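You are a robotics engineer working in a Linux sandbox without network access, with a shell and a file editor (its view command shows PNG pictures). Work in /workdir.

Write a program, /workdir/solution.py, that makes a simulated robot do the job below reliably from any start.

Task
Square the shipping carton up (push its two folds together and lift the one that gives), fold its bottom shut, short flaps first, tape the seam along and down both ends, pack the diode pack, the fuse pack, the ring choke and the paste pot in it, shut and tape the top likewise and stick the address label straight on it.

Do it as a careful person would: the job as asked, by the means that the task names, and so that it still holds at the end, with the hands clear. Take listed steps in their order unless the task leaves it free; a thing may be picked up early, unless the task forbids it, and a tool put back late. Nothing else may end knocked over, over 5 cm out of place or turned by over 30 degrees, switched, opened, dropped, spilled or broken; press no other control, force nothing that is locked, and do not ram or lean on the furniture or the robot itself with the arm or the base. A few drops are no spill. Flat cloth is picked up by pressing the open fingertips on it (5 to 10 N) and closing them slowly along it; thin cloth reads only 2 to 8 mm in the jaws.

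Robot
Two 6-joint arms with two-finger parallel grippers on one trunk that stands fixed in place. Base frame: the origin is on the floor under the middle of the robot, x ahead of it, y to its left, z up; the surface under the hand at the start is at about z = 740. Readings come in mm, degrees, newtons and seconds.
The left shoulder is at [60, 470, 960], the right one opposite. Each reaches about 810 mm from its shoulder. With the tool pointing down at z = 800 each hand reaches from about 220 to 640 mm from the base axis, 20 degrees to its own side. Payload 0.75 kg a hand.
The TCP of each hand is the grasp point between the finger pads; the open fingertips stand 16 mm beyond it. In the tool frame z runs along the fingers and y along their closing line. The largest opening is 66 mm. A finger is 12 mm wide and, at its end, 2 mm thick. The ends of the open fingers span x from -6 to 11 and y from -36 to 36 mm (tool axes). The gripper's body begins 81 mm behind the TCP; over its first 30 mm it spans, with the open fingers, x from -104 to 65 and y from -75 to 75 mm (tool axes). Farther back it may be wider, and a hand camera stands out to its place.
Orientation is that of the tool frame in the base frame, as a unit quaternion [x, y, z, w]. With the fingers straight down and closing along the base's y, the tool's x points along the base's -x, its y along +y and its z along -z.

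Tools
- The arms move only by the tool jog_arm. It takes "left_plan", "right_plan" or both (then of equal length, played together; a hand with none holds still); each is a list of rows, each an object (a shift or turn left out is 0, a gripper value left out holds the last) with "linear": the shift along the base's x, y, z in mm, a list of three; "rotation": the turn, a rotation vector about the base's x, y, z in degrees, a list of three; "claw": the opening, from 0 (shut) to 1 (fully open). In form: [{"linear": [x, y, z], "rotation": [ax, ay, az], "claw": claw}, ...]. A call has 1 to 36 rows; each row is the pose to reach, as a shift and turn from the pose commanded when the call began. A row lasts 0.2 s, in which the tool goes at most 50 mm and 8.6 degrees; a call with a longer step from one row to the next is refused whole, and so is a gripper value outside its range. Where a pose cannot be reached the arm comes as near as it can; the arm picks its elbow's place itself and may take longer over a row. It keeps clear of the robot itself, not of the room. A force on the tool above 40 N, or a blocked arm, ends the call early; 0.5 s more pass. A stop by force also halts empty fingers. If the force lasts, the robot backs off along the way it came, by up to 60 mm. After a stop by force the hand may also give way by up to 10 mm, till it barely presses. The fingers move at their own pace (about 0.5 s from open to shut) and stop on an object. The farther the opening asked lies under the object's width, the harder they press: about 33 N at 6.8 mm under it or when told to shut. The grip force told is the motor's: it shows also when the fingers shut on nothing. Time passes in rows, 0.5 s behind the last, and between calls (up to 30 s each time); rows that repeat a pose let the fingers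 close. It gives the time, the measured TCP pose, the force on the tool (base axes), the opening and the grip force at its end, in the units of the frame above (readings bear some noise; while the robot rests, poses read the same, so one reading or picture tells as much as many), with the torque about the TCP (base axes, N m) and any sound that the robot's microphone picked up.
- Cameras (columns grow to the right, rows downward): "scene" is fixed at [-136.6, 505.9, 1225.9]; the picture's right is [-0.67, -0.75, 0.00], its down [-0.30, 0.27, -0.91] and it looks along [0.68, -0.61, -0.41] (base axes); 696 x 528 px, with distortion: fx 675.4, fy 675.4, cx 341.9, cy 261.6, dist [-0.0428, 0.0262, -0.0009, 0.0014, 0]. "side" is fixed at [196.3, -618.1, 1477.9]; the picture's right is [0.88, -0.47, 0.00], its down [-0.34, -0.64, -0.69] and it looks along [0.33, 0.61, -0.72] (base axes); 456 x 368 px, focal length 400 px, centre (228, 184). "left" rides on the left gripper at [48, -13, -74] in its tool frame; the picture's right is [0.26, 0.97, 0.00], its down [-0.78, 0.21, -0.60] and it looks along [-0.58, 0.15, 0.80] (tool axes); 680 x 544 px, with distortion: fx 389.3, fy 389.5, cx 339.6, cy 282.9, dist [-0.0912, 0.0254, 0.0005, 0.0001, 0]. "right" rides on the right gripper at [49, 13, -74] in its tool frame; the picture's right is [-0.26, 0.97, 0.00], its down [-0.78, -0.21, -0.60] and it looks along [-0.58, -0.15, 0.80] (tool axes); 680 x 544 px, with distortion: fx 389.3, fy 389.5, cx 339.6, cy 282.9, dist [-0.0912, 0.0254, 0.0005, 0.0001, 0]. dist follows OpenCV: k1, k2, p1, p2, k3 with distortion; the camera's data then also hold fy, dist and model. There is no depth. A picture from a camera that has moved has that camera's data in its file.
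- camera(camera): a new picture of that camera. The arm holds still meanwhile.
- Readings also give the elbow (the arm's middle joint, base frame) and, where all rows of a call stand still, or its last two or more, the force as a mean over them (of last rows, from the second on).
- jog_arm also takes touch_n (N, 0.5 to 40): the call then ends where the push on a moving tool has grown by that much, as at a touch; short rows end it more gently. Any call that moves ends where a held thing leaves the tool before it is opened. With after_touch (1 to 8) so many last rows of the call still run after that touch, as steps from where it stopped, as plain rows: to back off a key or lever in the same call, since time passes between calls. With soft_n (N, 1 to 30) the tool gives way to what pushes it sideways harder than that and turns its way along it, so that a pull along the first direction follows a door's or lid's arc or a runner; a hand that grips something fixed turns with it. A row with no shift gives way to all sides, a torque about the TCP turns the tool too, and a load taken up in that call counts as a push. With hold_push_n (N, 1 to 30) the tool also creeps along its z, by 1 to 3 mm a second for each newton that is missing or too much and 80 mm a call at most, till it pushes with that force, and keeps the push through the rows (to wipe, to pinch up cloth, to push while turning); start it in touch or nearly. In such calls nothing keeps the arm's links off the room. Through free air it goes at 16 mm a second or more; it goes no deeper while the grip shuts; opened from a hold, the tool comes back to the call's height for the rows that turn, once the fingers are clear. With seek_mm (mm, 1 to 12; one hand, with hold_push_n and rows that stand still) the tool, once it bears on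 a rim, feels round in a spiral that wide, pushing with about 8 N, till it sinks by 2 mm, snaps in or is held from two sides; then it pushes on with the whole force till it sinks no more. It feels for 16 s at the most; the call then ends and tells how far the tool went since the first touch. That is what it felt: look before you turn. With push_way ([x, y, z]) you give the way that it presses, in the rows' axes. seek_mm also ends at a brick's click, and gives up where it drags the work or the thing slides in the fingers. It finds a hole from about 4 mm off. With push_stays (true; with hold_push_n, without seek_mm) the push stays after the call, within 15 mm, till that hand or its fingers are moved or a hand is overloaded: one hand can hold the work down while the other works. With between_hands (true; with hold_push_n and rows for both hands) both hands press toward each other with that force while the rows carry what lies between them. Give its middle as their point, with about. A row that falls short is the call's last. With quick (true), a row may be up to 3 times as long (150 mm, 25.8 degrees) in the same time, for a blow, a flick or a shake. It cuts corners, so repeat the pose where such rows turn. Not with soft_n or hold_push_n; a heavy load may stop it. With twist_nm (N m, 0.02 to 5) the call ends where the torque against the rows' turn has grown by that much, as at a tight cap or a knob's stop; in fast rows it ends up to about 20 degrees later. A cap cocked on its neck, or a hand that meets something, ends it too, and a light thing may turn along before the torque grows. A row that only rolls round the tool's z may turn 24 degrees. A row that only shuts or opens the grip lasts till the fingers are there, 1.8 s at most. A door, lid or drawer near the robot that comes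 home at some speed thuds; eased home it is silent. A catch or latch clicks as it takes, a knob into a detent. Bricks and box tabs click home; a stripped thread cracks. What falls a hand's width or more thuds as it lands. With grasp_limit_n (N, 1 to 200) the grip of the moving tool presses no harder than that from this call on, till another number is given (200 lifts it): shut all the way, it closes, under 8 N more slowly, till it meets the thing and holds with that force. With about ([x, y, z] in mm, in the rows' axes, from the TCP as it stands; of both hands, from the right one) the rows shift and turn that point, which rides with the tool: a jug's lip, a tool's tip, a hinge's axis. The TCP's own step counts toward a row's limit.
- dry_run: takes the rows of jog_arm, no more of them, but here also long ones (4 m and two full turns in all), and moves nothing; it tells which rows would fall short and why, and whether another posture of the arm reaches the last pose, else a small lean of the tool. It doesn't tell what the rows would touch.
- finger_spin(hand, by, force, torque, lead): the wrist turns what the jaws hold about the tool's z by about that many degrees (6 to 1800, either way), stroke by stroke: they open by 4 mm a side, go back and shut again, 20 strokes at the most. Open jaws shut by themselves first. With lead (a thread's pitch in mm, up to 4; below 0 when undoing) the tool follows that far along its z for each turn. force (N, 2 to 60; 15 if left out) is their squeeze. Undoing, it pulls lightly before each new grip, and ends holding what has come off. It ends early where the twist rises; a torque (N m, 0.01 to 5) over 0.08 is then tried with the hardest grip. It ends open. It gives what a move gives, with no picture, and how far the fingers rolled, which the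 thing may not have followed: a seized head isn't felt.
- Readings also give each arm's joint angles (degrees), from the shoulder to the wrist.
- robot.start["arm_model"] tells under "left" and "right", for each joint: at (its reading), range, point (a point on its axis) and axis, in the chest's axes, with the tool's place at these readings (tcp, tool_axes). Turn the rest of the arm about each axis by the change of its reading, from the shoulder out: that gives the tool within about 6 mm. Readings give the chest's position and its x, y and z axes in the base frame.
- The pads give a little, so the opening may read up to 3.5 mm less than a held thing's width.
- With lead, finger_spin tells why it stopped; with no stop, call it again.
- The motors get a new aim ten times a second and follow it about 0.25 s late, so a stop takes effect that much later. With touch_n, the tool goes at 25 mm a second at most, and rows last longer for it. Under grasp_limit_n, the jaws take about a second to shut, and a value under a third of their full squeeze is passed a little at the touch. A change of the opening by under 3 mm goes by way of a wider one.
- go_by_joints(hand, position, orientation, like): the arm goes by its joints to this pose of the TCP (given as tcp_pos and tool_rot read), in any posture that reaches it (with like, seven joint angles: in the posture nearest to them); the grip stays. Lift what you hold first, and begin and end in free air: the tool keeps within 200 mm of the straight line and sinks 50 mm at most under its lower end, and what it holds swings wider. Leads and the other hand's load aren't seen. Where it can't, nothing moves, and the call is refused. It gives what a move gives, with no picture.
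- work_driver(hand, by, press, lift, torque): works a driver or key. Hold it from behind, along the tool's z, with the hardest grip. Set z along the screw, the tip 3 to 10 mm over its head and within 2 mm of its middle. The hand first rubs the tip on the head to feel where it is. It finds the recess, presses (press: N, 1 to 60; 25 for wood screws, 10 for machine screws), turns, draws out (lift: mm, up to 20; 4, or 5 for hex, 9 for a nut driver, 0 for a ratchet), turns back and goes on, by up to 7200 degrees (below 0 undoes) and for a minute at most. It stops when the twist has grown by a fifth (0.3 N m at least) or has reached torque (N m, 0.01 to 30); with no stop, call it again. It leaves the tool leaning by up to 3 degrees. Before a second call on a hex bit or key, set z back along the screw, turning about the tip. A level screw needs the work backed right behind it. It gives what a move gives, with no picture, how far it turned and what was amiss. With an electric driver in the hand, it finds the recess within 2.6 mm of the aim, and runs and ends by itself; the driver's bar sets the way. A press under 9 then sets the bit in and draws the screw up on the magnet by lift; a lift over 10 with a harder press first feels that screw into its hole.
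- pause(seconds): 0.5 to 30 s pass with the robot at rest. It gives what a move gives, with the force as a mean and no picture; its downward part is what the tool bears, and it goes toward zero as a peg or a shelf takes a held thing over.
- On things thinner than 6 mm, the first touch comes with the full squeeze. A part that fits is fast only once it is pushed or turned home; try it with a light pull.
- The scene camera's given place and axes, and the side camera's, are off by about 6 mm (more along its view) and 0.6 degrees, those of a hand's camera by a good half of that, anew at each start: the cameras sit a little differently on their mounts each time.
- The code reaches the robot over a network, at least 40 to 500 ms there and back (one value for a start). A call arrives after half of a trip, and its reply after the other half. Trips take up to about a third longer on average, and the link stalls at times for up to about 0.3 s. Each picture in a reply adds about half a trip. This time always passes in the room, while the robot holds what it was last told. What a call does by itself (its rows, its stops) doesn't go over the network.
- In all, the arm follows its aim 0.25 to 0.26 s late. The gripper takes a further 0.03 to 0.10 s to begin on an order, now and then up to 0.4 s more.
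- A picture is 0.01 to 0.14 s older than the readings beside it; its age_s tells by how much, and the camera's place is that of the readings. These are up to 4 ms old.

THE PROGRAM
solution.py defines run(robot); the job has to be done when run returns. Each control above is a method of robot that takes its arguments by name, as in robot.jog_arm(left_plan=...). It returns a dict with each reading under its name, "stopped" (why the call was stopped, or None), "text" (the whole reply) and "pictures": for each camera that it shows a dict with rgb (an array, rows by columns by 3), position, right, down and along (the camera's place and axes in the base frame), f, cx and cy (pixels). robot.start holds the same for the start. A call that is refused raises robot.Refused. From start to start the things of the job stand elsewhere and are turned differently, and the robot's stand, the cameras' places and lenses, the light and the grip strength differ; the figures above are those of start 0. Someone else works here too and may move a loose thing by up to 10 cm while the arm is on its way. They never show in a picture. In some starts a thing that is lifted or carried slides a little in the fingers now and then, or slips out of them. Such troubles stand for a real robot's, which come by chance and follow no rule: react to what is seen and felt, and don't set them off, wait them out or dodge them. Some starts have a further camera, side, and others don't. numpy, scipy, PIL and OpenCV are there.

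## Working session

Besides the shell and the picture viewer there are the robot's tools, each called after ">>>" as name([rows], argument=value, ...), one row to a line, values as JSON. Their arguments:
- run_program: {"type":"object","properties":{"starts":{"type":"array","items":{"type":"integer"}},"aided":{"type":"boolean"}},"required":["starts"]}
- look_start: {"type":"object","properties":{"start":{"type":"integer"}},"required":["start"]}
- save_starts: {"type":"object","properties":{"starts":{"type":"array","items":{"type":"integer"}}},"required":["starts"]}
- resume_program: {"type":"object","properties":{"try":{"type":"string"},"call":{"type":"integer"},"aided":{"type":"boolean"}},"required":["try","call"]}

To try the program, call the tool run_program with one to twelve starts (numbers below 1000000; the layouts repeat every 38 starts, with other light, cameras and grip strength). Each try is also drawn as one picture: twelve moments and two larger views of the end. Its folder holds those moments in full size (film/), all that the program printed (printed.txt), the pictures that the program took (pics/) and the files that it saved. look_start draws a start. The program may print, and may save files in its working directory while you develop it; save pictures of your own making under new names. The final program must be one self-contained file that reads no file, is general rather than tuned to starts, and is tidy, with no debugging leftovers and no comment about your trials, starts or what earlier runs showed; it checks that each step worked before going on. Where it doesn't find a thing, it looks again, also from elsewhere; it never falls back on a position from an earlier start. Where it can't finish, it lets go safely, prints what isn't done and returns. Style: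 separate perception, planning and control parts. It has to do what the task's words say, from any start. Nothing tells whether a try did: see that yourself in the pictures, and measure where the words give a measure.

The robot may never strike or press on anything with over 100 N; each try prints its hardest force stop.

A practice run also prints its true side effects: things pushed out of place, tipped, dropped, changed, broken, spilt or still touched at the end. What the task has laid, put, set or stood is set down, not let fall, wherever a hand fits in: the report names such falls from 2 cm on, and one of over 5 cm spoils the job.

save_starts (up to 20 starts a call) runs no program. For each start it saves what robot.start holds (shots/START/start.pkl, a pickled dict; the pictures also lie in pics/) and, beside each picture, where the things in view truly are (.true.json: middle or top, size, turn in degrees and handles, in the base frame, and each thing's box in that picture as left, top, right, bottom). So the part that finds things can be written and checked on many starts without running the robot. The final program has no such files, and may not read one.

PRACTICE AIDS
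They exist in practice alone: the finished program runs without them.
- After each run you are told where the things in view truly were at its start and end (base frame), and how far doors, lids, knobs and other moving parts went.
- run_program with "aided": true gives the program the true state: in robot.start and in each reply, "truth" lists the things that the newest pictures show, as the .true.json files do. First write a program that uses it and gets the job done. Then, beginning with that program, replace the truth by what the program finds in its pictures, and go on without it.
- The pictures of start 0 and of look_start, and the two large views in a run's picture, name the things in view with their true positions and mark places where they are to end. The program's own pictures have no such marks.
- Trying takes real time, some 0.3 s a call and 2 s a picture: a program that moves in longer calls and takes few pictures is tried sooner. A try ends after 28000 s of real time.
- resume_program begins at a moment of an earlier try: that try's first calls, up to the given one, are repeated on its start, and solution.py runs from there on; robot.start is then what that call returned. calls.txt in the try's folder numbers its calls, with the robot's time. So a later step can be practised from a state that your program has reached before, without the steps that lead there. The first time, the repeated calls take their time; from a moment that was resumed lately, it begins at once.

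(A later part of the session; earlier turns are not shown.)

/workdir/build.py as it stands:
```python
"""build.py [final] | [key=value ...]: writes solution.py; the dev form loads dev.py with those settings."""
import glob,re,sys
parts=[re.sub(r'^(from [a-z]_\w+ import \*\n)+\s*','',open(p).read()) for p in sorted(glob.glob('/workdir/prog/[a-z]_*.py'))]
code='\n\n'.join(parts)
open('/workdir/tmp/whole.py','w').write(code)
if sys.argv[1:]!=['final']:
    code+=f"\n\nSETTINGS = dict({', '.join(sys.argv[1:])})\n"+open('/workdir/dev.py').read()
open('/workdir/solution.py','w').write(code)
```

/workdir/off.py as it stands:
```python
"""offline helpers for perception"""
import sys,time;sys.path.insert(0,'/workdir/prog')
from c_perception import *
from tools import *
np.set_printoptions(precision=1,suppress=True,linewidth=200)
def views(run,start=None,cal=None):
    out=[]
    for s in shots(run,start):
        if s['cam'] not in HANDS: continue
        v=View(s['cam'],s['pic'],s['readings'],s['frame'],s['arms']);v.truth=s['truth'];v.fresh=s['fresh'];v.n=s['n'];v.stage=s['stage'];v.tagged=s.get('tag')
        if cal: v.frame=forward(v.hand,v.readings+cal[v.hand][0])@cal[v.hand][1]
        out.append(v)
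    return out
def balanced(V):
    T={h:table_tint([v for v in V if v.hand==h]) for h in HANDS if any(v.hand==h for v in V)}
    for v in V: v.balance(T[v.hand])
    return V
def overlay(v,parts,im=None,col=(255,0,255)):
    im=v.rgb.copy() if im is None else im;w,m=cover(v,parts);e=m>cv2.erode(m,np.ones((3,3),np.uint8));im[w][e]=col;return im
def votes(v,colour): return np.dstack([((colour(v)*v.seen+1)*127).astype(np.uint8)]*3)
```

```bash
cd /workdir && sed -n 420,860p prog/f_job.py
```

```text
            raise Trouble('the carton is not square yet')

    def stand_up(self):
        scene = self.scene
        if scene.carton.lying:
            self.overbend()
            start = scene.carton
            _, goal = best_place(stood_up(scene, start, 430), grid((380, 430, 480), (-60, -120, -180), (-90, -70)),
                                 lambda there: itertools.chain(short_flap_scores(scene, there), reaching_scores(scene, start, there)), 0)
            self.draw(goal)
            self.eyes.see_carton()
        if not scene.carton.standing:
            raise Trouble('the carton does not stand on its flaps')

    def turn_over(self):
        """Two quarter turns, end over end."""
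        scene = self.scene
        for _ in range(3):
            if scene.carton.frame[2, 2] < -0.5:
                scene.carton = Carton(scene.carton.frame @ pose(rot_y(180)), up=UPRIGHT, down=SHUT)
                self.taped = False
            if scene.carton.up == UPRIGHT:
                return
            self.carry(plan_tumble(scene, scene.carton))
            self.eyes.see_carton()
        raise Trouble('the carton did not turn over')

    # ---- Folding

    def fold_short_flaps(self):
        rig, scene = self.rig, self.scene
        carton = self.bring(short_flap_scores, grid((380, 430, 480), (-60, -120, -180), (-90, -70, -110)))
        plan = plan_short_flaps(scene, carton)
        self.approach(plan.poses(0, 20), dict.fromkeys(HANDS, 0))
        rig.move(step=6, **plan.poses(0, 0))
        for first, last, force in ((0, 30, 2), (30, 60, 3), (60, 90, 4), (90, 120, 4), (120, 142.5, 4)):
            rig.move(pushes={hand: -force * carton.flap(SHORT_FLAP[hand], last)[:3, 0] for hand in HANDS},
                     **plan.ways([(angle, 0) for angle in np.arange(first + 7.5, last + 1, 7.5)]))
        rig.wait(12)
        rig.move(pushes=dict.fromkeys(HANDS, NO_PUSH), **plan.ways([(angle, 0) for angle in np.arange(135, 59, -7.5)]))
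        scene.carton = replace(carton.skewed(90), up=(73, 73, 0, 0))
        self.leave(*HANDS, back=60)
        self.eyes.see_carton(flaps=(0, 1))
        if min(scene.carton.up[:2]) < 30:
            raise Trouble('a short flap sprang back')
        scene.carton = replace(scene.carton, up=(73, 73, 0, 0))

    def fold_long_flap(self, hand, tool, forces, bracing):
        """Folds the hand's long flap flat, while the other hand bears down with the force bracing."""
        rig, carton, first = self.rig, self.scene.carton, 0
        rig.move(step=6, **{hand: tool(0)})
        for last, force in forces:
            normal = carton.flap(LONG_FLAP[hand], last)[:3, 0]
            rig.move(pushes={hand: -force * normal, OTHER[hand]: force * normal * (1, 1, 0) - bracing * Z},
                     **{hand: [tool(angle) for angle in np.arange(first + 7.5, last + 1, 7.5)], OTHER[hand]: rig[OTHER[hand]].goal})
            if apart(rig[hand].tool, rig[hand].goal)[0] > 20:
                raise Trouble('a long flap jams')
            first = last
        rig.stay(3, pushes={hand: -16 * Z})
        if uppermost(rig[hand].tool, rig[hand].gap) > carton.top + 12:
            raise Trouble('a long flap does not go down')

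    def wedge_short_flaps(self, spread):
        """The right fingers spread between the edges of the short flaps and take them down."""
        rig, arm = self.rig, self.rig['right']
        rig.move(step=12, hold=1, right=spread(47))
        rig.settle('right')
        rig.stay(3, gaps={'right': 54})
        for height, force in ((40, 7), (33, 10), (27, 10), (23, 10), (22, 14), (22, 18), (22, 21)):
            rig.move(step=3, hold=1, pushes={'right': -force * Z}, right=spread(height))
            tip = apply(inverse(self.scene.carton.frame) @ arm.tool, FINGERTIP)[2]
            if tip + wedge_depth(LENGTH - 2 * FLAP, arm.gap) < SHORT_HINGE - 0.5:
                return rig.move(hold=1, pushes={'right': -6 * Z}, right=spread(tip))
        raise Trouble('the short flaps do not go down')

    def fold_long_flaps(self):
        rig, scene = self.rig, self.scene
        if min(scene.carton.up[2:]) < 32:
            carton = self.bring(long_flap_scores, grid((370, 420, 470), (-70, -120, -170), (0, -20, 20)))
            first = plan_first_long_flap(scene, carton)
            spread, fold = functools.partial(first.tools['right'], 0, 0), first.tools['left']
            rig.travel('right', spread(130), 46)
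            self.approach({'left': fold(0, 20)}, {'left': FULL_GAP})
            self.wedge_short_flaps(spread)
            self.fold_long_flap('left', lambda angle: fold(angle, 0), ((30, 3), (60, 4), (97.5, 10)), 3)
            scene.carton = replace(carton, up=(90, 90, 90, 0))
            rig.stay(3, gaps={'right': 30}, pushes={'right': NO_PUSH})
            rig.move(right=spread(140))
            second = plan_second_long_flap(scene, carton, rig['left'].goal).tools['right']
            self.approach({'right': second(0, 20)}, {'right': 0}, check=False)
            self.fold_long_flap('right', lambda angle: second(angle, 0), ((15, 3), (30, 5), (60, 5), (97.5, 8)), 17)
            rig.wait(12)
            back = np.arange(90, 40, -7.5)
            rig.move(pushes=dict.fromkeys(HANDS, NO_PUSH), left=[fold(angle, 0) for angle in back], right=[second(angle, 0) for angle in back])
            scene.carton = replace(carton, up=(88, 88, 52, 52))
            self.leave(*HANDS, back=60)
            self.eyes.see_carton(flaps=(2, 3))
        if min(scene.carton.up[2:]) < 32:
            raise Trouble('a long flap sprang back')

    # ---- Taping

    def fetch_gun(self):
        rig, scene = self.rig, self.scene
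        scene.gun, _ = self.eyes.find('gun', scene.gun, ('right',), swing=180 if self.gun_home is not None else 40, distance=330, wanted=1)
        plan = plan_raising(scene, scene.gun)
        if plan.score < 0:
            raise Trouble('the gun cannot be raised where it lies')
        raised = plan.tools['right']
        rig.travel('right', backed(raised(0), 80), 44, hold=2)
        if self.wary:
            self.eyes.confirm('right', 'gun', scene.gun)
        rig.move(step=15, hold=1, right=backed(raised(0), 12))
        rig.settle('right')
        rig.move(step=4, hold=1, right=raised(0))
        self.gun_home = scene.gun if self.gun_home is None else self.gun_home
        self.close('right', 'gun', GUN_GRIP)
        for shares, force in ((np.arange(1, 7) / 16, 2), (np.arange(7, 17) / 16, 3)):
            rig.move(pushes={'right': force * Z}, right=[raised(share) for share in shares])
        hanging = shifted(raised(1), 45 * Z)
        rig.move(step=12, pushes={'right': gun_wrench(hanging, 0 * Z)}, right=hanging)
        self.check_hold(rig['right'])

    def return_gun(self):
        rig, scene, arm = self.rig, self.scene, self.rig['right']
        raised = plan_raising(scene, self.gun_home).tools['right']
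        over = shifted(raised(1), 45 * Z)
        if arm.goal[2, 3] > over[2, 3] - 20:
            rig.move(right=gun_way(scene, arm.goal, over, arm.load))
        upright = min(1, np.degrees(np.arcsin(-(arm.goal @ inverse(GUN_GRIP))[2, 0].clip(-1, 0))) / 88)
        for shares, force in ((np.linspace(upright, upright * 0.4, 10), 4), (np.linspace(upright * 0.4, 0, 7), 1)):
            rig.move(step=15, pushes={'right': force * Z}, right=[raised(share) for share in shares])
        rig.stay(4, gaps={'right': 44}, pushes={'right': NO_PUSH})
        arm.release()
        scene.gun = self.gun_home
        self.leave('right', back=80)
        scene.gun, _ = self.eyes.find('gun', scene.gun, ('right',), distance=330, wanted=1)
        distance, angle = apart(scene.gun, self.gun_home)
        if distance > 35 or angle > 20:
            raise Trouble('the gun is not back in its place')
        self.gun_home = None

    def press_top(self, spot, gap, force):
        """The left hand comes down on the long flaps and keeps them shut."""
        self.rig.travel('left', shifted(spot, 30 * Z), gap, hold=1)
        self.rig.move(step=6, hold=3, pushes={'left': -force * Z}, left=spot)
        self.check_shut('left')

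    def check_shut(self, hand):
        if lowest(self.rig[hand].tool) > self.scene.carton.top + 9:
            raise Trouble('the long flaps do not lie flat')

    def shut_seam(self):
        """The right hand shuts the long flaps, and the left one takes them over."""
        rig, scene, carton = self.rig, self.scene, self.scene.carton
        spot = plan_pressing(scene, carton, plan_taping(scene, carton), False).tools['left']()
        right = plan_shutting(scene, carton, spot).tools['right']
        self.rest('left')
        rig.travel('right', right(70), FULL_GAP, hold=1)
        if self.wary:
            self.eyes.confirm_carton('right')
        rig.settle('right')
        rig.move(step=6, hold=3, pushes={'right': -20 * Z}, right=right(0))
        self.check_shut('right')
        scene.carton = replace(carton, up=SHUT)
        self.press_top(spot, FULL_GAP, 22)
        rig.move(step=10, pushes={'right': NO_PUSH}, right=[right(0), right(70)])

    def roll_tape(self):
        rig, scene, arm = self.rig, self.scene, self.rig['right']
        carton = scene.carton
        taping, ahead = plan_taping(scene, carton), seam_frame(carton)[:3, 0]
        gun = taping.tools['right']

        def roll(force, *stations, step=5, hold=0):
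            rig.move(step, 3, hold, pushes={'right': gun_wrench(gun(*stations[-1]), force)}, right=[gun(*station) for station in stations])
            self.check_hold(arm)

        def press(way, force, *station):
            """Returns the push that makes the roller bear on an end wall with that force; much more would twist the gun."""
            push = 4.0
            for _ in range(6):
                roll(push * way, station, step=3, hold=2)
                lack = force - roller_force(arm.tool, arm.moment, way)
                if lack < 0.3:
                    break
                push += min(lack, 2.5)
            return push * way

        def lay(force, station):
            """Rolls on to the station; tells whether tape was heard to be laid."""
            heard = len(rig.heard)
            roll(force, station, step=4)
            if 'snap' in rig.heard:
                raise Trouble('the tape tore')
            return 'rip' in rig.heard[heard:]

        def height():
            return (inverse(seam_frame(carton)) @ arm.tool @ inverse(GUN_GRIP))[2, 3]

        def lay_top(*spots):
            """The roller is aimed at the height where it rests, and lower if the tape does not stick."""
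            for along, share in spots:
                station = (along, height(), share)
                if not any(lay(-force * Z, station) for force in (13, 18, 23)):
                    raise Trouble('the tape does not stick to the flaps')

        def lay_near_end(force):
            """Rolls down the near wall until the tape is long enough, or is cut."""
            sag = np.clip(-9 - height(), -10, 10)
            roll(0 * Z, (131, sag - 19, 1))
            rig.heard = ''
            push = press(-ahead, force, 116, sag - 19, 1)
            for depth in (29, 39, 48):
                roll(push if 'rip' in rig.heard else push - depth / 25 * ahead, (116, sag - depth, 1), step=4)
                if 'snap' in rig.heard:
                    break
            if 'rip' not in rig.heard or height() > -33:
                raise Trouble('the tape does not take on the near end')
            if 'snap' in rig.heard:
                roll(0 * Z, (140, sag - depth, 1), (150, -30, 0.3), step=12)
            else:
                roll(-2 * ahead, (116, sag - depth, 0.3))
                roll(0 * Z, (150, -30, 0.3), step=12)

        rig.move(right=gun_way(scene, arm.goal, gun(-140, -40, 0, 110), arm.load))
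        rig.heard = ''
        for force in (5.1, 5.8, 6.5):
            roll(0 * Z, (-135, -40, 0), step=20, hold=1)
            rig.settle('right')
            if lay(press(ahead, force, -116, -40, 0), (-116, -8, 0)):
                break
        else:
            raise Trouble('the tape does not take on the far end')
        roll(0 * Z, (-119, -4, 0), (-114, 22, 0), (-92, 20, 0), step=4)
        roll(-13 * Z, (-92, 8, 0), step=3, hold=2)
        lay_top((-50, 0), (-5, 0))
        self.lift_off('left', 50 * Z + 10 * ahead)
        self.press_top(plan_pressing(scene, carton, taping, True).tools['left'](), 0, 20)
        lay_top((45, 0.05), (94, 0.1))
        roll(0 * Z, (100, 20, 0.1), step=3)
        roll(0 * Z, (118, 22, 1), (131, 9, 1), (131, -9, 1), step=6, hold=1)
        lay_near_end(force)
        roll(0 * Z, (170, 60, 0.1), step=15)

    def tape(self):
        rig, scene = self.rig, self.scene
        if not self.taped:
            self.fold_long_flaps()
            self.bring(taping_scores, grid((370, 420), (-70, -120, -170), (0,)))
            self.shut_seam()
            self.eyes.see_carton(('right',))
            self.fetch_gun()
            self.roll_tape()
            self.taped = True
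            self.lift_off('left', 50 * Z)
        elif self.gun_home is not None:
            self.fetch_gun()
        if rig['right'].held:
            self.return_gun()
        views = self.eyes.see_carton(flaps=(2, 3))
        if min(scene.carton.up[2:]) < 75 or share_of(views, tape_colour, apply(seam_frame(scene.carton), np.outer(np.linspace(-90, 90, 40), X))) < 0.85:
            self.taped = False
            raise Trouble('the seam is not taped shut')
        scene.carton = replace(scene.carton, up=SHUT)

    # ---- Packing

    def close(self, hand, name, grip):
        """Shuts the jaws on a thing, which from then on rides with the hand."""
        arm = self.rig[hand]
        self.rig.stay(5, gaps={hand: 0})
        arm.hold(name, grip)
        if not holds(arm):
            arm.release()
            self.rig.stay(3, gaps={hand: FULL_GAP})
            raise Trouble(f'the fingers missed the {name}')
        self.scene.take(name)

    @staticmethod
    def check_hold(arm):
        if not holds(arm):
            raise Trouble(f'the {arm.held[0]} slipped from the fingers')

    def find_good(self, hand, name):
        """Looks for the good where it was, on the tray or on the bench."""
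        scene = self.scene
        frame = scene.goods[name]
        for reach in (125, 30):
            frame[2, 3] = scene.floor_at(frame[:3, 3])
            frame, _ = self.eyes.find(name, frame, (hand,), reach, distance=240, wanted=1)
            if scene.floor_at(frame[:3, 3]) == frame[2, 3]:
                break
        scene.goods[name] = frame

    def take(self, hand, name, grips):
        rig, scene = self.rig, self.scene
        plan, grip = plan_taking(scene, hand, name, scene.goods[name], grips)
        if plan.score < 0:
            raise Trouble(f'the {name} is out of reach')
        tool = plan.tools[hand]
        rig.travel(hand, backed(tool(0), 55), taking_gap(name), hold=2)
        if self.wary:
            self.eyes.confirm(hand, name, scene.goods[name])
        rig.settle(hand)
        rig.move(step=10, hold=1, **{hand: tool(0)})
        rig.settle(hand)
        self.close(hand, name, grip)
        rig.move(step=12, **{hand: tool(50)})
        self.check_hold(rig[hand])

    def set_aside(self, hand):
        """Sets the held thing down where both hands can reach it."""
        rig, scene, arm = self.rig, self.scene, self.rig[hand]
        name, grip = arm.held
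        plan = plan_handover(scene, name, [(0, grip)], hand)
        if plan.score < 0:
            raise Trouble(f'there is no room to set the {name} down')
        tool = plan.tools[hand]
        rig.travel(hand, tool(50))
        rig.move(step=8, hold=2, **{hand: tool(-2)})
        self.check_hold(arm)
        rig.stay(4, gaps={hand: taking_gap(name)})
        arm.release()
        scene.lose(name, tool(0) @ inverse(grip))
        self.leave(hand, back=55)

    def fetch_good(self, name):
        """Gets the good into the right hand, by way of the left one if it lies too far off."""
        rig, scene, grips = self.rig, self.scene, [(0, packing_grip(name))]
        if not rig['left'].held:
            self.bring(functools.partial(packing_scores, names=list(scene.goods)), grid((400, 460, 520), (-220, -280, -340), (0, -45, -90)))
            if plan_taking(scene, 'right', name, scene.goods[name], grips)[0].score < 5:
                self.rest('right')
                self.find_good('left', name)
                self.take('left', name, handover_grips(scene, name))
        if rig['left'].held:
            self.set_aside('left')
        self.rest('left')
        self.find_good('right', name)
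        self.take('right', name, grips)

    def put_in(self, name):
        rig, arm = self.rig, self.rig['right']
        plan = plan_placing(self.scene, self.scene.carton, name)
        if plan.score < 0:
            self.set_aside('right')
            raise Trouble('the hand cannot reach into the carton')
        tool = plan.tools['right']
        rig.travel('right', tool(170), hold=2)
        if self.wary:
            self.eyes.confirm_carton('right')
        rig.settle('right')
        rig.move(step=12, hold=1, right=tool(36))
        rig.move(step=6, turning=3, hold=2, right=[tool(16), tool(0)])
        self.check_hold(arm)
        rig.stay(4, gaps={'right': GOODS[name][1] + 7})
        arm.release()
        rig.move(step=12, turning=4, right=[tool(16), tool(36), tool(170)])

    def pack(self, name):
        rig, scene = self.rig, self.scene
        if name in scene.goods and scene.carton.covers(scene.goods[name][:3, 3]):
            scene.take(name)
        if name in scene.goods or rig['left'].held:
            self.fetch_good(name)
        if rig['right'].held:
            self.put_in(name)
        self.eyes.see_carton(('right',))
        if not self.eyes.see_inside(name):
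            raise Trouble(f'the {name} is not in the carton')

    # ---- Labelling

    def peel_label(self):
        rig, scene = self.rig, self.scene
        self.find_feeder()
        plan = plan_peeling(scene)
        if plan.score < 0:
            raise Trouble('the label is out of reach')
        tool = plan.tools['left']()
        rig.travel('left', backed(tool, 45), 26, hold=2)
        if self.wary:
            self.eyes.confirm('left', 'label', scene.label)
        rig.move(step=6, hold=1, left=tool)
        rig.settle('left')
        self.close('left', 'label', inverse(scene.label) @ tool)
        rig.move(step=10, left=[shifted(tool, 20 * Z - 5 * scene.feeder[:3, 0]), shifted(tool, 80 * Z), shifted(tool, 170 * Z)])

    def stick_label(self):
        rig, scene = self.rig, self.scene
        if not self.label_laid:
            if not rig['left'].held:
                self.bring(labelling_scores, grid((380, 430, 480), (-70, -130, -190), (0, -25, -50)))
                self.rest('right')
                self.peel_label()
            plan = plan_laying(scene, scene.carton)
            lay, dab = (lambda *station: plan.tools['left'](station, None)), (lambda *spot: plan.tools['right'](None, spot))
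            rig.travel('right', dab(70, -70, 60), 0, hold=1)
            rig.move(left=[shifted(lay(-40, 110, 40), 50 * Z), lay(-20, 110, 40)])
            if self.wary:
                self.eyes.confirm_carton('right')
            rig.settle('left')
            rig.move(step=5, hold=2, left=[lay(*station) for station in ((-12, 76, 40), (-22, 58, 38), (-34, 35, 36), (-41, 15, 35), (-42, 7, 35))])
            rig.move(step=10, right=[dab(40, 0, 30), dab(40, 0, 1)])
            rig.stay(4, pushes={'right': -8 * Z})
            rig.stay(4, gaps={'left': 10})
            rig['left'].release()
            self.label_laid = True
            rig.move(step=4, left=lay(-75, 14, 35))
            rig.move(left=lay(-110, 70, 35))
            for last, spot in itertools.pairwise(((40, 0), (0, 0), (-44, 0), (-44, 25), (-44, -25), (0, -25), (44, -25), (44, 25), (0, 25))):
                rig.move(step=12, pushes={'right': NO_PUSH}, right=dab(*last, 14))
                rig.move(step=12, right=[dab(*spot, 14), dab(*spot, 2)])
                rig.move(hold=2, pushes={'right': -6 * Z}, right=dab(*spot, 0))
            rig.move(step=12, pushes={'right': NO_PUSH}, right=dab(*spot, 60))
        views = self.eyes.see_carton()
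        found, quality = locate(views, 'label', label_place(scene.carton), 60, 40)
        if quality < GOOD_FIT or abs(wrap(yaw_of(found) - yaw_of(scene.carton.frame), 180)) > 10:
            raise Trouble('the label does not sit straight on the carton')


def run(robot):
    job = Job(robot)
    stages = job.stages()
    for index, (name, stage) in enumerate(stages):
        try:
            job.attempt(stage)
        except Trouble:
            print('Not done:', ', '.join(name for name, _ in stages[index:]))
            with contextlib.suppress(Trouble, robot.Refused):
                job.give_up()
            return
    print('The carton is packed, taped and labelled.')
```

```bash
cd /workdir && python build.py final; (nobuild=1 timeout 500 python fake.py 15 16 > tmp/fk1.txt 2>&1 &) ; cat prog/e_control.py; grep -n "GUN_GRIP" prog/*.py | head -20
```

```text
from c_perception import *
from d_stages import *


# ======================================================================================
# Control: soft joints, so each aim is offset by sag, friction and the push that is wanted
# ======================================================================================

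SAG = np.array([0, 0.13, 0.12, 0.7, 0.3, 0])        # degrees for each N m of the arm's own weight
LAG = np.array([0.12, 0.7, 0.42, 0.15, 0.2, 0.1])   # degrees by which friction holds a joint back
GIVE = np.array([0.7, 0.13, 0.12, 0.7, 0.3, 6])     # degrees for each N m from outside
ROWS_A_CALL, ROW_LIMIT = 36, (48, 8.3)


class Stopped(Trouble):
    """The robot ended a move early."""


def own_weight(hand, joints):
    """The torques that gravity puts on the joints."""
    points, axes, tcp = joint_axes(hand, joints)
    middles = ((points[1] + points[2]) / 2, (points[2] + points[3]) / 2, points[3] + 70 * unit(tcp - points[3]))
    torques = np.zeros(6)
    for middle, mass, carriers in zip(middles, (0.8, 0.9, 0.8), (2, 3, 6)):
        moments = np.cross(middle - points[:carriers], -9.81e-3 * mass * Z)
        torques[:carriers] += (axes[:carriers] * moments).sum(1)
    return torques


def wrench(force=(0, 0, 0), moment=(0, 0, 0)):
    return np.append(force, moment).astype(float)


class Arm:
    """One arm's calibration, readings and aim. Joint angles are true ones: readings plus offsets."""

    def __init__(self, hand, reply):
        self.hand = hand
        self.offsets, self.mount, self.tint = np.zeros(6), MOUNT[hand], None
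        self.release()
        self.read(reply)
        self.opening = self.gap
        self.let_be()

    def read(self, reply):
        """Takes the readings in; the pose, which is told more finely, refines the joint angles."""
        hand = self.hand
        joints = np.delete(np.array(reply[hand + '_joint angles'], float), 2)
        tool = forward(hand, joints)
        rotation = Rotation.from_quat(reply[hand + '_tool_rot']).as_matrix() @ tool[:3, :3].T
        error = np.append((reply[hand + '_tcp_pos'] - tool[:3, 3]) / 1000, np.radians(to_rotvec(rotation)))
        motion = jacobian(hand, joints)
        weighted = motion.T * np.repeat((5.0, 0.35), 3) ** 2
        self.readings = joints + np.degrees(np.linalg.solve(weighted @ motion + np.eye(6), weighted @ error))
        self.gap = reply[hand + '_finger_gap']
        self.force, self.moment = np.array(reply[hand + '_ft_force']), np.array(reply[hand + '_moment'])

    @property
    def joints(self):
        return self.readings + self.offsets

    @property
    def tool(self):
        return forward(self.hand, self.joints)

    @property
    def goal(self):
        return forward(self.hand, self.target)

    @property
    def camera(self):
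        return self.tool @ self.mount

    def tool_balls(self, gap=None):
        return np.vstack([finger_balls(round(self.opening if gap is None else gap)), self.load, body_balls(self.hand)])

    def balls(self):
        return arm_balls(self.hand, self.target, self.tool_balls())

    def aim(self, joints, slack, push):
        """The pose to command so that the arm rests in this posture and pushes as wanted."""
        joints = joints - self.offsets
        return forward(self.hand, joints - SAG * own_weight(self.hand, joints) + LAG * slack
                       + GIVE * (jacobian(self.hand, joints).T @ push))

    def let_be(self):
        """Takes the place where the arm is as its aim, as the robot does after a stop."""
        self.target, self.slack, self.push = self.joints, np.zeros(6), wrench()
        self.command = self.aim(self.joints, self.slack, self.push)

    def ease(self):
        """Makes the place where the arm is its goal, so that with the next move it pushes no more."""
        with_gun = self.held and self.held[0] == 'gun'
        self.target, self.push = self.joints, gun_wrench(self.tool, 0 * Z) if with_gun else wrench()

    def observe(self, gain):
        """Corrects the idea of the commanded pose by where the free arm has come to rest."""
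        self.command = blend(self.command, self.aim(self.joints, self.slack, self.push), gain)

    def hold(self, name, grip):
        self.held, self.load = (name, grip), load_balls(name, grip)

    def release(self):
        self.held, self.load = None, NO_BALLS

    def recalibrate(self, offsets, mount, tint):
        self.target = self.target + offsets - self.offsets
        self.offsets, self.mount, self.tint = offsets, mount, tint


def holds(arm):
    """Whether the jaws stand as far apart as the held thing is thick; a label is too thin to tell."""
    name = arm.held[0]
    return name == 'label' or arm.gap > (GOODS[name][2] - 8 if name in GOODS else 9)


def playable(steps, commands):
    """The hands' steps, each ending in its aim, with more put in where an aim lies too far from the last."""
    finer, last = {hand: [] for hand in steps}, commands
    for row in zip(*steps.values()):
        aims = {hand: step[-1] for hand, step in zip(steps, row)}
        parts = int(max((np.array(apart(last[hand], aims[hand])) / ROW_LIMIT).max() for hand in steps)) + 1
        for hand, step in zip(steps, row):
            finer[hand] += [(*step[:-1], blend(last[hand], aims[hand], (k + 1) / parts)) for k in range(parts)]
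        last = aims
    return finer


class Rig:
    """Both arms and the cameras."""

    def __init__(self, robot, scene):
        self.robot, self.scene = robot, scene
        self.arms = {hand: Arm(hand, robot.start) for hand in HANDS}
        self.heard = ''
        self.rng = np.random.default_rng(0)

    def __getitem__(self, hand):
        return self.arms[hand]

    def take(self, reply):
        if 'left_tcp_pos' in reply:
            for arm in self.arms.values():
                arm.read(reply)
        self.heard += ''.join(line for line in reply['text'].splitlines() if line.startswith('heard'))
        return reply

    def play(self, rows, gaps=None, pushes=None):
        """Plays postures for one or both hands, while the pushes go over to the new ones."""
        gaps, pushes = gaps or {}, pushes or {}
        count = max(map(len, rows.values()))
        steps = {}
        for hand, way in rows.items():
            arm = self[hand]
            arm.opening = gaps.get(hand, arm.opening)
            last, slack, steps[hand] = arm.target, arm.slack, []
            wanted = np.append(pushes.get(hand, arm.push), np.zeros(3))[:6]
            for joints, push in zip(list(way) + [way[-1]] * (count - len(way)), np.linspace(arm.push, wanted, count + 1)[1:]):
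                slack, last = np.clip(slack + (joints - last) / 0.12, -1, 1), joints
                steps[hand].append((joints, slack, push, arm.aim(joints, slack, push)))
        steps = playable(steps, {hand: self[hand].command for hand in rows})
        for first in range(0, max(map(len, steps.values())), ROWS_A_CALL):
            plans = {}
            for hand in rows:
                arm, part = self[hand], steps[hand][first:first + ROWS_A_CALL]
                claw = {'claw': min(gaps[hand] / FULL_GAP, 1.0)} if hand in gaps else {}
                plans[hand + '_plan'] = [dict(linear=(aim[:3, 3] - arm.command[:3, 3]).tolist(), **claw,
                                              rotation=to_rotvec(aim[:3, :3] @ arm.command[:3, :3].T).tolist())
                                         for *_, aim in part]
            reply = self.take(self.robot.jog_arm(**plans))
            for hand in rows:
                arm = self[hand]
                arm.target, arm.slack, arm.push, arm.command = steps[hand][first:first + ROWS_A_CALL][-1]
            if reply['stopped'] or 'out of reach' in reply['text']:
                for hand in HANDS if reply['stopped'] else rows:
                    self[hand].let_be()
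                raise Stopped(reply['stopped'] or 'out of reach')

    def move(self, step=20, turning=6, hold=0, gaps=None, pushes=None, **goals):
        """Straight moves through a pose or a list of poses for each hand, in step with each other."""
        goals = {hand: way if isinstance(way, list) else [way] for hand, way in goals.items()}
        legs = max(map(len, goals.values()))
        goals = {hand: [self[hand].goal] + way + way[-1:] * (legs - len(way)) for hand, way in goals.items()}
        tools = {hand: [] for hand in goals}
        for leg in range(legs):
            spans = np.array([apart(way[leg], way[leg + 1]) for way in goals.values()]) / (step, turning)
            count = max(int(np.ceil(spans.max() - 0.01)), 1)
            for hand, way in goals.items():
                tools[hand] += [blend(way[leg], way[leg + 1], k / count) for k in range(1, count + 1)]
        rows = {hand: postures(hand, way + way[-1:] * hold) for hand, way in tools.items()}
        for hand, way in rows.items():
            if not np.abs(np.diff(np.vstack([self[hand].target, way]), axis=0)).max() < 90:
                raise Trouble(f'the {hand} arm cannot follow a straight way')
        self.play(rows, gaps, pushes)

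    def stay(self, rows, gaps=None, pushes=None):
        """Changes openings or pushes on the spot."""
        self.play({hand: [self[hand].target] * rows for hand in {*(gaps or ()), *(pushes or ())}}, gaps, pushes)

    def travel(self, hand, goal, gap=None, spared=(), hold=0):
        """Goes through free air to a pose or a posture."""
        arm = self[hand]
        goal = np.asarray(goal, float) if np.ndim(goal) == 1 else postures(hand, goal)
        if not np.isfinite(goal).all():
            raise Trouble(f'a pose is out of the {hand} arm\'s reach')
        balls = arm.tool_balls(None if gap is None else max(gap, arm.opening))
        way = free_way(hand, arm.target, goal, balls, self.scene.blocks(*spared), self[OTHER[hand]].balls(), self.rng)
        self.play({hand: joint_rows(hand, way) + [goal] * hold}, None if gap is None else {hand: gap})
        arm.observe(0.4)

    def settle(self, *hands, within=1.5, tries=3):
        """Brings free hands closer to their goals."""
        for _ in range(tries):
            rows = {}
            for hand in hands:
                arm = self[hand]
                distance, angle = apart(arm.tool, arm.goal)
                if distance > within or angle > 0.8:
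                    arm.observe(1)
                    rows[hand], arm.target = [arm.target] * 2, arm.joints
            if not rows:
                return
            self.play(rows)

    def feel_down(self, *hands):
        """Lowers the hands until something holds each of them back."""
        for _ in range(7):
            sinking = [hand for hand in hands if (self[hand].tool - self[hand].goal)[2, 3] < 3.5]
            if not sinking:
                return
            self.move(step=3, hold=2, **{hand: shifted(self[hand].goal, -4 * Z) for hand in sinking})
        raise Trouble('the fingertips do not meet the bench')

    def wait(self, seconds):
        self.take(self.robot.pause(seconds=seconds))

    def picture(self, hand):
        picture = self.take(self.robot.camera(camera=hand))['pictures'][hand]
        balls = [np.column_stack(arm_balls(arm.hand, arm.joints, arm.tool_balls(arm.gap))) for arm in self.arms.values()]
        view = View(hand, picture, self[hand].readings, self[hand].camera, np.vstack(balls))
        view.seen &= view.covered(np.vstack([moved_balls(arm.tool, arm.load) for arm in self.arms.values()])) == 0
        return view if self[hand].tint is None else view.balance(self[hand].tint)
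prog/d_stages.py:502:GUN_GRIP = pose(axes_from(-Z, -X), (-193, 32, -11))
prog/d_stages.py:518:                           yaw_of(gun) + drawn * (yaw - yaw_of(gun)), 90 * share) @ GUN_GRIP
prog/d_stages.py:522:    load = moved_balls(inverse(GUN_GRIP), GUN_BALLS[GUN_BALLS[:, 0] < -60])
prog/d_stages.py:537:    gun, tcp, weight = tool @ inverse(GUN_GRIP), tool[:3, 3], GUN_WEIGHT * Z
prog/d_stages.py:565:        return shifted(gun_at(carton, along, height, 5 + share * (last_tilt - 5)) @ GUN_GRIP, -aside * carton.frame[:3, 1])
prog/d_stages.py:569:    gun = Wish('right', right, [(0, 64), (3, 58), (6, 52)], 22, LOADED_ELBOW, moved_balls(inverse(GUN_GRIP), GUN_BALLS), 0)
prog/d_stages.py:583:               load=moved_balls(inverse(GUN_GRIP), GUN_BALLS), standoff=0)
prog/f_job.py:536:        self.close('right', 'gun', GUN_GRIP)
prog/f_job.py:549:        upright = min(1, np.degrees(np.arcsin(-(arm.goal @ inverse(GUN_GRIP))[2, 0].clip(-1, 0))) / 88)
prog/f_job.py:618:            return (inverse(seam_frame(carton)) @ arm.tool @ inverse(GUN_GRIP))[2, 3]
```

```bash
cd /workdir && sed -n 495,625p prog/d_stages.py; grep -n "GUN" prog/b_models.py prog/c_perception.py
```

```text
    return plan_hands(scene, samples, cartons, Wish('left', lambda *_: left, [(0, None)], standoff=0),
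                      Wish('right', on_flap(carton, LONG_FLAP['right'], 56), stances((0, -25, 25), (35, 28, 42))))


# ---- Taping. The roller runs toward the robot; a station is its place along the seam, its height
# above the top, and the gun's tilt toward the way it runs.

GUN_GRIP = pose(axes_from(-Z, -X), (-193, 32, -11))
NOSE = np.array([(ROLLER * cos(a), ROLLER * sin(a), -GUN_HALF) for a in range(0, 360, 10)])


def gun_on_nose(table, foot, yaw, pitch):
    """The gun with its handle raised by pitch and its roller on the bench."""
    rotation = rot_z(yaw) @ rot_y(pitch)
    return pose(rotation, np.append((foot + GUN_HALF * rotation[:, 2])[:2], table - (NOSE @ rotation.T)[:, 2].min()))


def plan_raising(scene, gun):
    """The gun would pivot in the jaws if lifted level, so it is drawn up on its nose; the tool takes the share of that way."""
    def tool(value, share):
        foot, yaw = value
        drawn = np.interp(share, (0.07, 0.75), (0, 1))
        return gun_on_nose(scene.table, (1 - drawn) * gun[:3, 3] + drawn * foot,
                           yaw_of(gun) + drawn * (yaw - yaw_of(gun)), 90 * share) @ GUN_GRIP

    options = [(np.linalg.norm((x, y) - gun[:2, 3]) / 60 + abs(yaw + 90) / 15, (np.array([x, y, 0]), yaw))
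               for x in (400, 450, 500) for y in (-380, -430, -480, -530) for yaw in (-90, -110, -70)]
    load = moved_balls(inverse(GUN_GRIP), GUN_BALLS[GUN_BALLS[:, 0] < -60])
    return plan_hands(replace(scene, gun=None), [(share,) for share in (0, 0.25, 0.5, 0.75, 1)], None,
                      Wish('right', tool, options, 30, 54, load, 0), touched=('table',))


def seam_frame(carton):
    return carton.frame @ flat_pose(0, 0, OUTER[2], 180)


def gun_at(carton, along, height, tilt):
    return seam_frame(carton) @ pose(rot_z(90) @ rot_y(90) @ rot_z(tilt), (along, 0, height))


def gun_wrench(tool, force):
    """What the hand has to bear for the gun's weight and for a force at its roller."""
    gun, tcp, weight = tool @ inverse(GUN_GRIP), tool[:3, 3], GUN_WEIGHT * Z
    moment = np.cross(gun[:3, 3] - tcp, force) + np.cross(apply(gun, GUN_MIDDLE) - tcp, weight)
    return np.append(force + 1.4 * weight, moment / 1000)


def roller_force(tool, moment, way):
    """How hard the roller presses that way, told by the moment about the fingers, which reads truest."""
    idle, loaded = (gun_wrench(tool, force)[3:] @ tool[:3, 2] for force in (0 * way, way))
    return (-moment @ tool[:3, 2] - idle) / (loaded - idle)


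def gun_way(scene, start, goal, load):
    """Poses for straight moves, on which the gun keeps hanging as it does."""
    def tool(corners_, leg, share):
        return blend(corners_[leg], corners_[leg + 1], share)

    top = max(start[2, 3], goal[2, 3])
    options = [(rise / 30 + abs(late - 0.5) * 2, (start, shifted(via, Z * (top + rise - via[2, 3])), goal)) for rise in (0, 40, 80)
               for late in (0, 0.5, 1) for via in (blend(start, goal, late), pose(blend(start, goal, 0.5)[:3, :3], (start[0, 3], goal[1, 3], 0)),
                                                   pose(blend(start, goal, 0.5)[:3, :3], (goal[0, 3], start[1, 3], 0)))]
    samples = [(0, 0.33), (0, 0.67), (0, 1), (1, 0.33), (1, 0.67)]
    _, best = Reach('right', scene.blocks(), gap=22, load=load, elbow=54).best(tool, samples, options)
    return [best(0, 1), goal]


def plan_taping(scene, carton):
    """The right hand's tool takes a station and the share of the last tilt; the left one presses and braces."""
    def right(last_tilt, along, height, share, aside=0):
        return shifted(gun_at(carton, along, height, 5 + share * (last_tilt - 5)) @ GUN_GRIP, -aside * carton.frame[:3, 1])

    stations = [(-140, -40, 0, 110), (-135, -40, 0), (-112, 24, 0), (-5, 13, 0), (94, 13, 0.1), (118, 20, 1),
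                (131, 8, 1), (116, -46, 1), (150, -30, 0.3), (170, 60, 0.1)]
    gun = Wish('right', right, [(0, 64), (3, 58), (6, 52)], 22, LOADED_ELBOW, moved_balls(inverse(GUN_GRIP), GUN_BALLS), 0)
    return plan_hands(replace(scene, gun=None), stations, None, gun, touched=('carton',))


def plan_pressing(scene, carton, taping, bracing):
    """The left hand straddles the seam until the tape holds, then braces the carton beside the seam."""
    spot, gap = ((-10, 52), 0) if bracing else ((-52, 0), FULL_GAP)
    stations = [(-5, 13, 0), (45, 13, 0.05), (94, 13, 0.1), (116, -46, 1)] if bracing else [(-112, 24, 0), (-5, 13, 0)]

    def left(stance, *_):
        return carton.frame @ touching(stance, np.append(spot, OUTER[2]), Z)

    options = stances((90, 70, 110), (45, 38, 52), (180, 120, -120, 0)) if bracing else stances((140, 125, 160), (38, 30, 46), (180, 0))
    gun = Wish('right', lambda _, *station: taping.tools['right'](*station), [(0, None)], 22,
               load=moved_balls(inverse(GUN_GRIP), GUN_BALLS), standoff=0)
    return plan_hands(replace(scene, gun=None), stations, [replace(carton, up=SHUT)] * len(stations), gun, Wish('left', left, options, gap))


def plan_shutting(scene, carton, left):
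    """The right hand straddles the seam and shuts both long flaps, so that the left one can take the pose left."""
    def right(stance, height):
        return carton.frame @ touching(stance, np.array([58, 0, OUTER[2] + height]), Z)

    return plan_hands(scene, [(0,), (70,)], None, Wish('left', lambda *_: left, [(0, None)], FULL_GAP, standoff=0),
                      Wish('right', right, stances((0, 180), (0, 10, 20), (0, 180)), FULL_GAP, standoff=0))


def taping_scores(scene, carton):
    taping = plan_taping(scene, carton)
    yield taping.score
    for bracing in (True, False):
        pressing = plan_pressing(scene, carton, taping, bracing)
        yield pressing.score + 4
    yield plan_shutting(scene, carton, pressing.tools['left']()).score + 4


def long_flap_scores(scene, carton):
    yield clearance(scene, [carton]).min()
    yield from taping_scores(scene, carton)
    first = plan_first_long_flap(scene, carton)
    yield first.score
    yield plan_second_long_flap(scene, carton, first.tools['left'](90, 0, 0)).score


# ---- Packing. The left hand brings each good from the tray to a spot on the bench; the right one,
# which can lean so as to pass between the flaps, puts it in. A good's frame has x along its length.

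SLOTS = {'diode pack': (32, 26), 'ring choke': (22, -43), 'fuse pack': (-32, 36), 'paste pot': (-37, -43)}
PACKING_LEAN = 30


def grip_of(name, lean, roll, height, offset=0):
    """The tool in the good's frame: jaws level and across it, the wrist leaning toward +x, the tip at that height."""
    middle = (height + GOODS[name][2]) / 2
    return with_tip_at(leaning(0, lean, roll), np.array([offset - (middle - height) * sin(lean) / cos(lean), 0, height]))


prog/b_models.py:176:GUN_HALF = 29.0
prog/b_models.py:177:GUN_WEIGHT, GUN_MIDDLE = 5.0, np.array([-113, 43, 0.0])
prog/b_models.py:178:GUN_BLOCKS = (((-162, 4, -29), (-52, 114, 29)), ((-296, 20, -29), (-160, 44, 20)), ((-60, -14, -29), (14, 40, 35)))
prog/b_models.py:179:GUN_BALLS = np.vstack([balls_in((-296, 21, -14), (-160, 43, 14), 13), balls_in((-60, -12, -29), (12, 12, 40), 12),
prog/b_models.py:203:    return moved_balls(inverse(grip), GUN_BALLS if size is None else balls_in(size * (-0.5, -0.5, 0), size * (0.5, 0.5, 1), 10))
prog/b_models.py:226:            found['gun'] = [block(self.gun, *extent) for extent in GUN_BLOCKS]
prog/b_models.py:255:        below = flat_pose(*frame[:2, 3], self.floor_at(frame[:3, 3]) + GUN_HALF * (name == 'gun'), atan2(-frame[0, 1], frame[1, 1]))
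```

```bash
cd /workdir && cat dev.py; cat t.sh o.sh; cat sv.py; ls runs | tail -12
```

```text
import sys, pickle, glob, time, traceback, os
np.set_printoptions(precision=1, suppress=True, linewidth=200)
class Spy:
    """counts calls, keeps pictures and truth"""
    def __init__(s, robot): s.r=robot; s.start=robot.start; s.Refused=robot.Refused; s.n=0; s.truth={}; s.last=robot.start; s.note(robot.start)
    def note(s, rep):
        s.fresh={t['name'].replace('shipping carton','c'):t for t in rep.get('truth') or []}; s.truth.update(s.fresh); s.last=rep
    def __getattr__(s, name):
        def call(**kw):
            rep=getattr(s.r,name)(**kw); s.n+=1; s.note(rep)
            extra=[l for l in rep['text'].split('\n') if not l.startswith(('stops so far','t:','left_','right_','chest','left joints','right joints'))]
            if extra and name!='camera' and extra!=['heard: rip']: print(s.n,'!!',extra)
            return rep
        return call
SHOTS=[]; SPY=None; STAGE=['']; TRACE=open('trace.txt','w',buffering=1) if 'runs' in os.getcwd() else None
def callers(): return '>'.join(f.name for f in traceback.extract_stack() if f.name not in('run','attempt','<module>','callers','picture','play','call','<listcomp>') and 'solution' in f.filename)
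_init=View.__init__
def init(self,hand,picture,readings,frame,arms):
    _init(self,hand,picture,readings,frame,arms)
    p=dict(picture); p['jpg']=cv2.imencode('.png',p.pop('rgb'))[1]
    SHOTS.append(dict(n=SPY.n,stage=STAGE[0],cam=hand,pic=p,frame=frame,arms=arms,readings=readings,truth=dict(SPY.truth),fresh=list(SPY.fresh),tag=callers(),scene=pickle.dumps(plain(JOB.scene)),tint=JOB.rig[hand].tint))
View.__init__=init
_play=Rig.play
def play(self,rows,gaps=None,pushes=None):
    try: _play(self,rows,gaps,pushes)
    finally:
        if TRACE: print(SPY.n,f"t{SPY.last.get('t',0):.0f}",callers(),state(*rows),tr(),things(),file=TRACE)
        if any(k in callers() for k in SETTINGS.get('snap',())) and 'settle' not in callers(): snap()
def snap():
    for cam in SETTINGS.get('cams',('side',)):
        try: cv2.imwrite(f'snap_{SPY.n:03d}_{cam}.png',SPY.camera(camera=cam)['pictures'][cam]['rgb'][...,::-1])
        except SPY.Refused: pass
def things():
    out=''
    for a in JOB.rig.arms.values():
        name=a.held[0] if a.held else 'gun' if a.hand=='right' and 'gun' in callers() else None
        t=SPY.fresh.get({'gun':'red tape gun','label':'address label'}.get(name,name))
        if t: out+=f" {name}:{np.array(t['centre'],int)}y{t['yaw']:.0f}t{t['tilt']} intool{apply(inverse(a.tool),t['centre']).round().astype(int)}"+(f" M{(a.moment@a.tool[:3,:3])[2]:.2f}" if name=='gun' else '')
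    return out+(''.join(' '+l for l in SPY.last['text'].splitlines() if l.startswith('heard')))
Rig.play=play
def plain(x):
    if isinstance(x,(Arm,Rig,Scene,Job,Carton,Eyes)): return ('@',type(x).__name__,{k:plain(v) for k,v in vars(x).items() if k!='robot' and not(k in('scene','rig') and isinstance(x,(Rig,Eyes)))})
    if isinstance(x,dict): return {k:plain(v) for k,v in x.items()}
    if isinstance(x,tuple) and x and isinstance(x[0],Carton): return [plain(v) for v in x]
    return x
def rich(x):
    if isinstance(x,tuple) and len(x)==3 and isinstance(x[0],str) and x[0]=='@':
        o=object.__new__(globals()[x[1]]); vars(o).update({k:rich(v) for k,v in x[2].items()}); return o
    if isinstance(x,dict): return {k:rich(v) for k,v in x.items()}
    if isinstance(x,list): return [rich(v) for v in x]
    return x
_trouble=Trouble.__init__
def _t(self,*a): _trouble(self,*a); self.where=f'{SPY.n if SPY else 0} {callers()}'
Trouble.__init__=_t
Trouble.__str__=lambda self: f'TROUBLE {self.args[0].args[0] if isinstance(self.args[0],Trouble) else self.args[0]} @ {self.where}'
def tr():
    T=SPY.fresh if SPY else {}
    c=T.get('c')
    return ' '.join(f"{''.join(w[0] for w in k.split()[1:])}={t['now']:.0f}" for k,t in sorted(T.items()) if 'now' in t and abs(t['now'])>1.4 and abs(t['now']-90)>3.5 and (k not in('c back wall','c right wall') or 'c left wall' not in T))+(f" c{np.array(c['centre'],int)}y{c['yaw']:.0f}t{c['tilt']}" if c else '')
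def state(*hands):
    g=JOB.rig
    return ' '.join(f'|{h[0]} {apply(g[h].tool,FINGERTIP).round().astype(int)} e{(g[h].tool-g[h].goal)[:3,3].round().astype(int)} F{g[h].force.round().astype(int)} g{g[h].gap:.1f}/{SPY.last.get(h+"_grip_force",0):.0f}' for h in hands).replace('[ ','[').replace('  ',' ')
def dbg(tag, *hands): print(SPY.n if SPY else '',tag,state(*hands),tr())
def mine():
    c=JOB.scene.carton
    return '' if c is None else f"mine{apply(c.frame,(0,-WIDTH/2-1.75,0)).round().astype(int)}y{yaw_of(c.frame):.0f} sk{c.skew:.0f} up{np.array(c.up,int)}"
_see=Eyes.see_carton
def see(self,*a,**k):
    was=mine(); v=_see(self,*a,**k); print(SPY.n,'  see',was,'->',mine(),'| true',tr()); return v
Eyes.see_carton=see
for _k in ('drag','draw','carry'):
    def _w(self,goal,*a,_f=getattr(Job,_k),_k=_k,**k):
        print(SPY.n,'  '+_k,goal.middle[:2].round(),round(yaw_of(goal.frame))); return _f(self,goal,*a,**k)
    setattr(Job,_k,_w)
TRIES=SETTINGS.get('tries',TRIES)
if os.path.exists('/workdir/patch.py'): exec(open('/workdir/patch.py').read())
def run(robot):
    global SPY, JOB
    sys.stdout=open('out.txt','w',buffering=1); SPY=Spy(robot); JOB=job=Job(SPY); first=0; states={}; t0=time.time()
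    if 'resume' in SETTINGS:
        r,first=SETTINGS['resume']; n=os.getcwd().split('start')[-1]; states=pickle.load(open(f'/workdir/runs/{r:03d}_start{n}/states.pkl','rb'))
        SPY.n,was,SPY.truth=states[first]; was=rich(was); vars(job.scene).update(vars(was.scene))
        for h in HANDS: vars(job.rig[h]).update(vars(was.rig[h]))
        vars(job.eyes).update(vars(was.eyes)); vars(job).update({k:v for k,v in vars(was).items() if k not in('rig','scene','eyes')}); job.rig.rng=was.rig.rng; job.rig.take(robot.start)
    try:
        for k,(name,stage) in list(enumerate(job.stages()))[first:SETTINGS.get('until',99)]:
            if k not in SETTINGS.get('only',range(99)): continue
            states[k]=pickle.loads(pickle.dumps((SPY.n,plain(job),SPY.truth))); STAGE[0]=k; print(f"== {k} {name} call {SPY.n} t{SPY.last.get('t',0):.0f} real {time.time()-t0:.0f}")
            try: job.attempt(stage) if not SETTINGS.get('once') else stage()
            except Trouble as e:
                if k not in SETTINGS.get('goon',()): raise
                print(SPY.n,'SKIPPED',repr(e)); job.give_up()
            states[k+1]=pickle.loads(pickle.dumps((SPY.n,plain(job),SPY.truth)))
            pickle.dump(states,open('states.pkl','wb'))
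    except Exception as e: print(SPY.n,'FAILED',(repr(e),[f.name for f in traceback.extract_tb(e.__traceback__)[1:]]) if isinstance(e,Trouble) else traceback.format_exc(limit=-4))
    print(f"== end call {SPY.n} t{SPY.last.get('t',0):.0f} real {time.time()-t0:.0f} cpu {time.process_time():.0f}")
    pickle.dump(states,open('states.pkl','wb')); pickle.dump(SHOTS,open('shots.pkl','wb'))
#!/bin/bash
# t.sh run start first last : compact trace
awk -v a=$3 -v b=$4 '$1>=a && $1<=b' /workdir/runs/$(printf %03d $1)_start$2/trace.txt | grep -v "${5:-NOTHING}" | sed -E 's/^([0-9]+) t[0-9]+ [a-z_]+>/\1 /; s/roll_tape>//; s/>move//; s/_w>//; s/gun:[^i]*t([0-9]+) in/t\1 /; s/\[ +/[/g; s/ +/ /g' | cut -c1-230
#!/bin/bash
# o.sh [run] : prints out.txt of all starts of the (last) run
r=${1:-$(ls /workdir/runs | grep -E '^[0-9]{3}_' | tail -1 | cut -c1-3)}
for d in /workdir/runs/$(printf %03d $((10#$r)))_start${2:-*}; do echo "##### $(basename $d)"; cut -c1-${W:-230} $d/out.txt; done
"""sv.py run start first last [scale]: the pictures of those calls with the believed carton drawn in"""
from off import *
import b_models
def rich(x):
    if isinstance(x,tuple) and len(x)==3 and isinstance(x[0],str) and x[0]=='@':
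        o=object.__new__(getattr(b_models,x[1])); vars(o).update({k:rich(v) for k,v in x[2].items()}); return o
    if isinstance(x,dict): return {k:rich(v) for k,v in x.items()}
    return x
def load(run,start,a=0,b=1e9):
    out=[]
    for s in pickle.load(open(rundir(run,start)+'/shots.pkl','rb')):
        if a<=s['n']<=b:
            s['pic']['rgb']=cv2.imdecode(s['pic'].pop('jpg'),1)
            v=View(s['cam'],s['pic'],s['readings'],s['frame'],s['arms']);v.truth=s['truth'];v.n=s['n'];v.stage=s['stage'];v.tag=s['tag'];v.scene=rich(pickle.loads(s['scene']));v.fresh=s['fresh']
            if s['tint'] is not None: v.balance(s['tint'])
            out.append(v)
    return out
def drawn(v,c=None):
    im=v.rgb.copy();c=c or v.scene.carton
    if c is not None: overlay(v,[corners(b) for b in c.blocks()],im)
    return tag(im,f'{v.n} {v.tag[-28:]}')
if __name__=='__main__':
    a=sys.argv[1:];V=load(*map(int,a[:4]));mont([drawn(v) for v in V],min(len(V),3),'tmp/a.png',float(a[4]) if len(a)>4 else .6)
068_start5
068_start6
069_start16
069_start22
070_start1
070_start10
070_start12
070_start15
070_start23
070_start3
070_start30
070_start8
```

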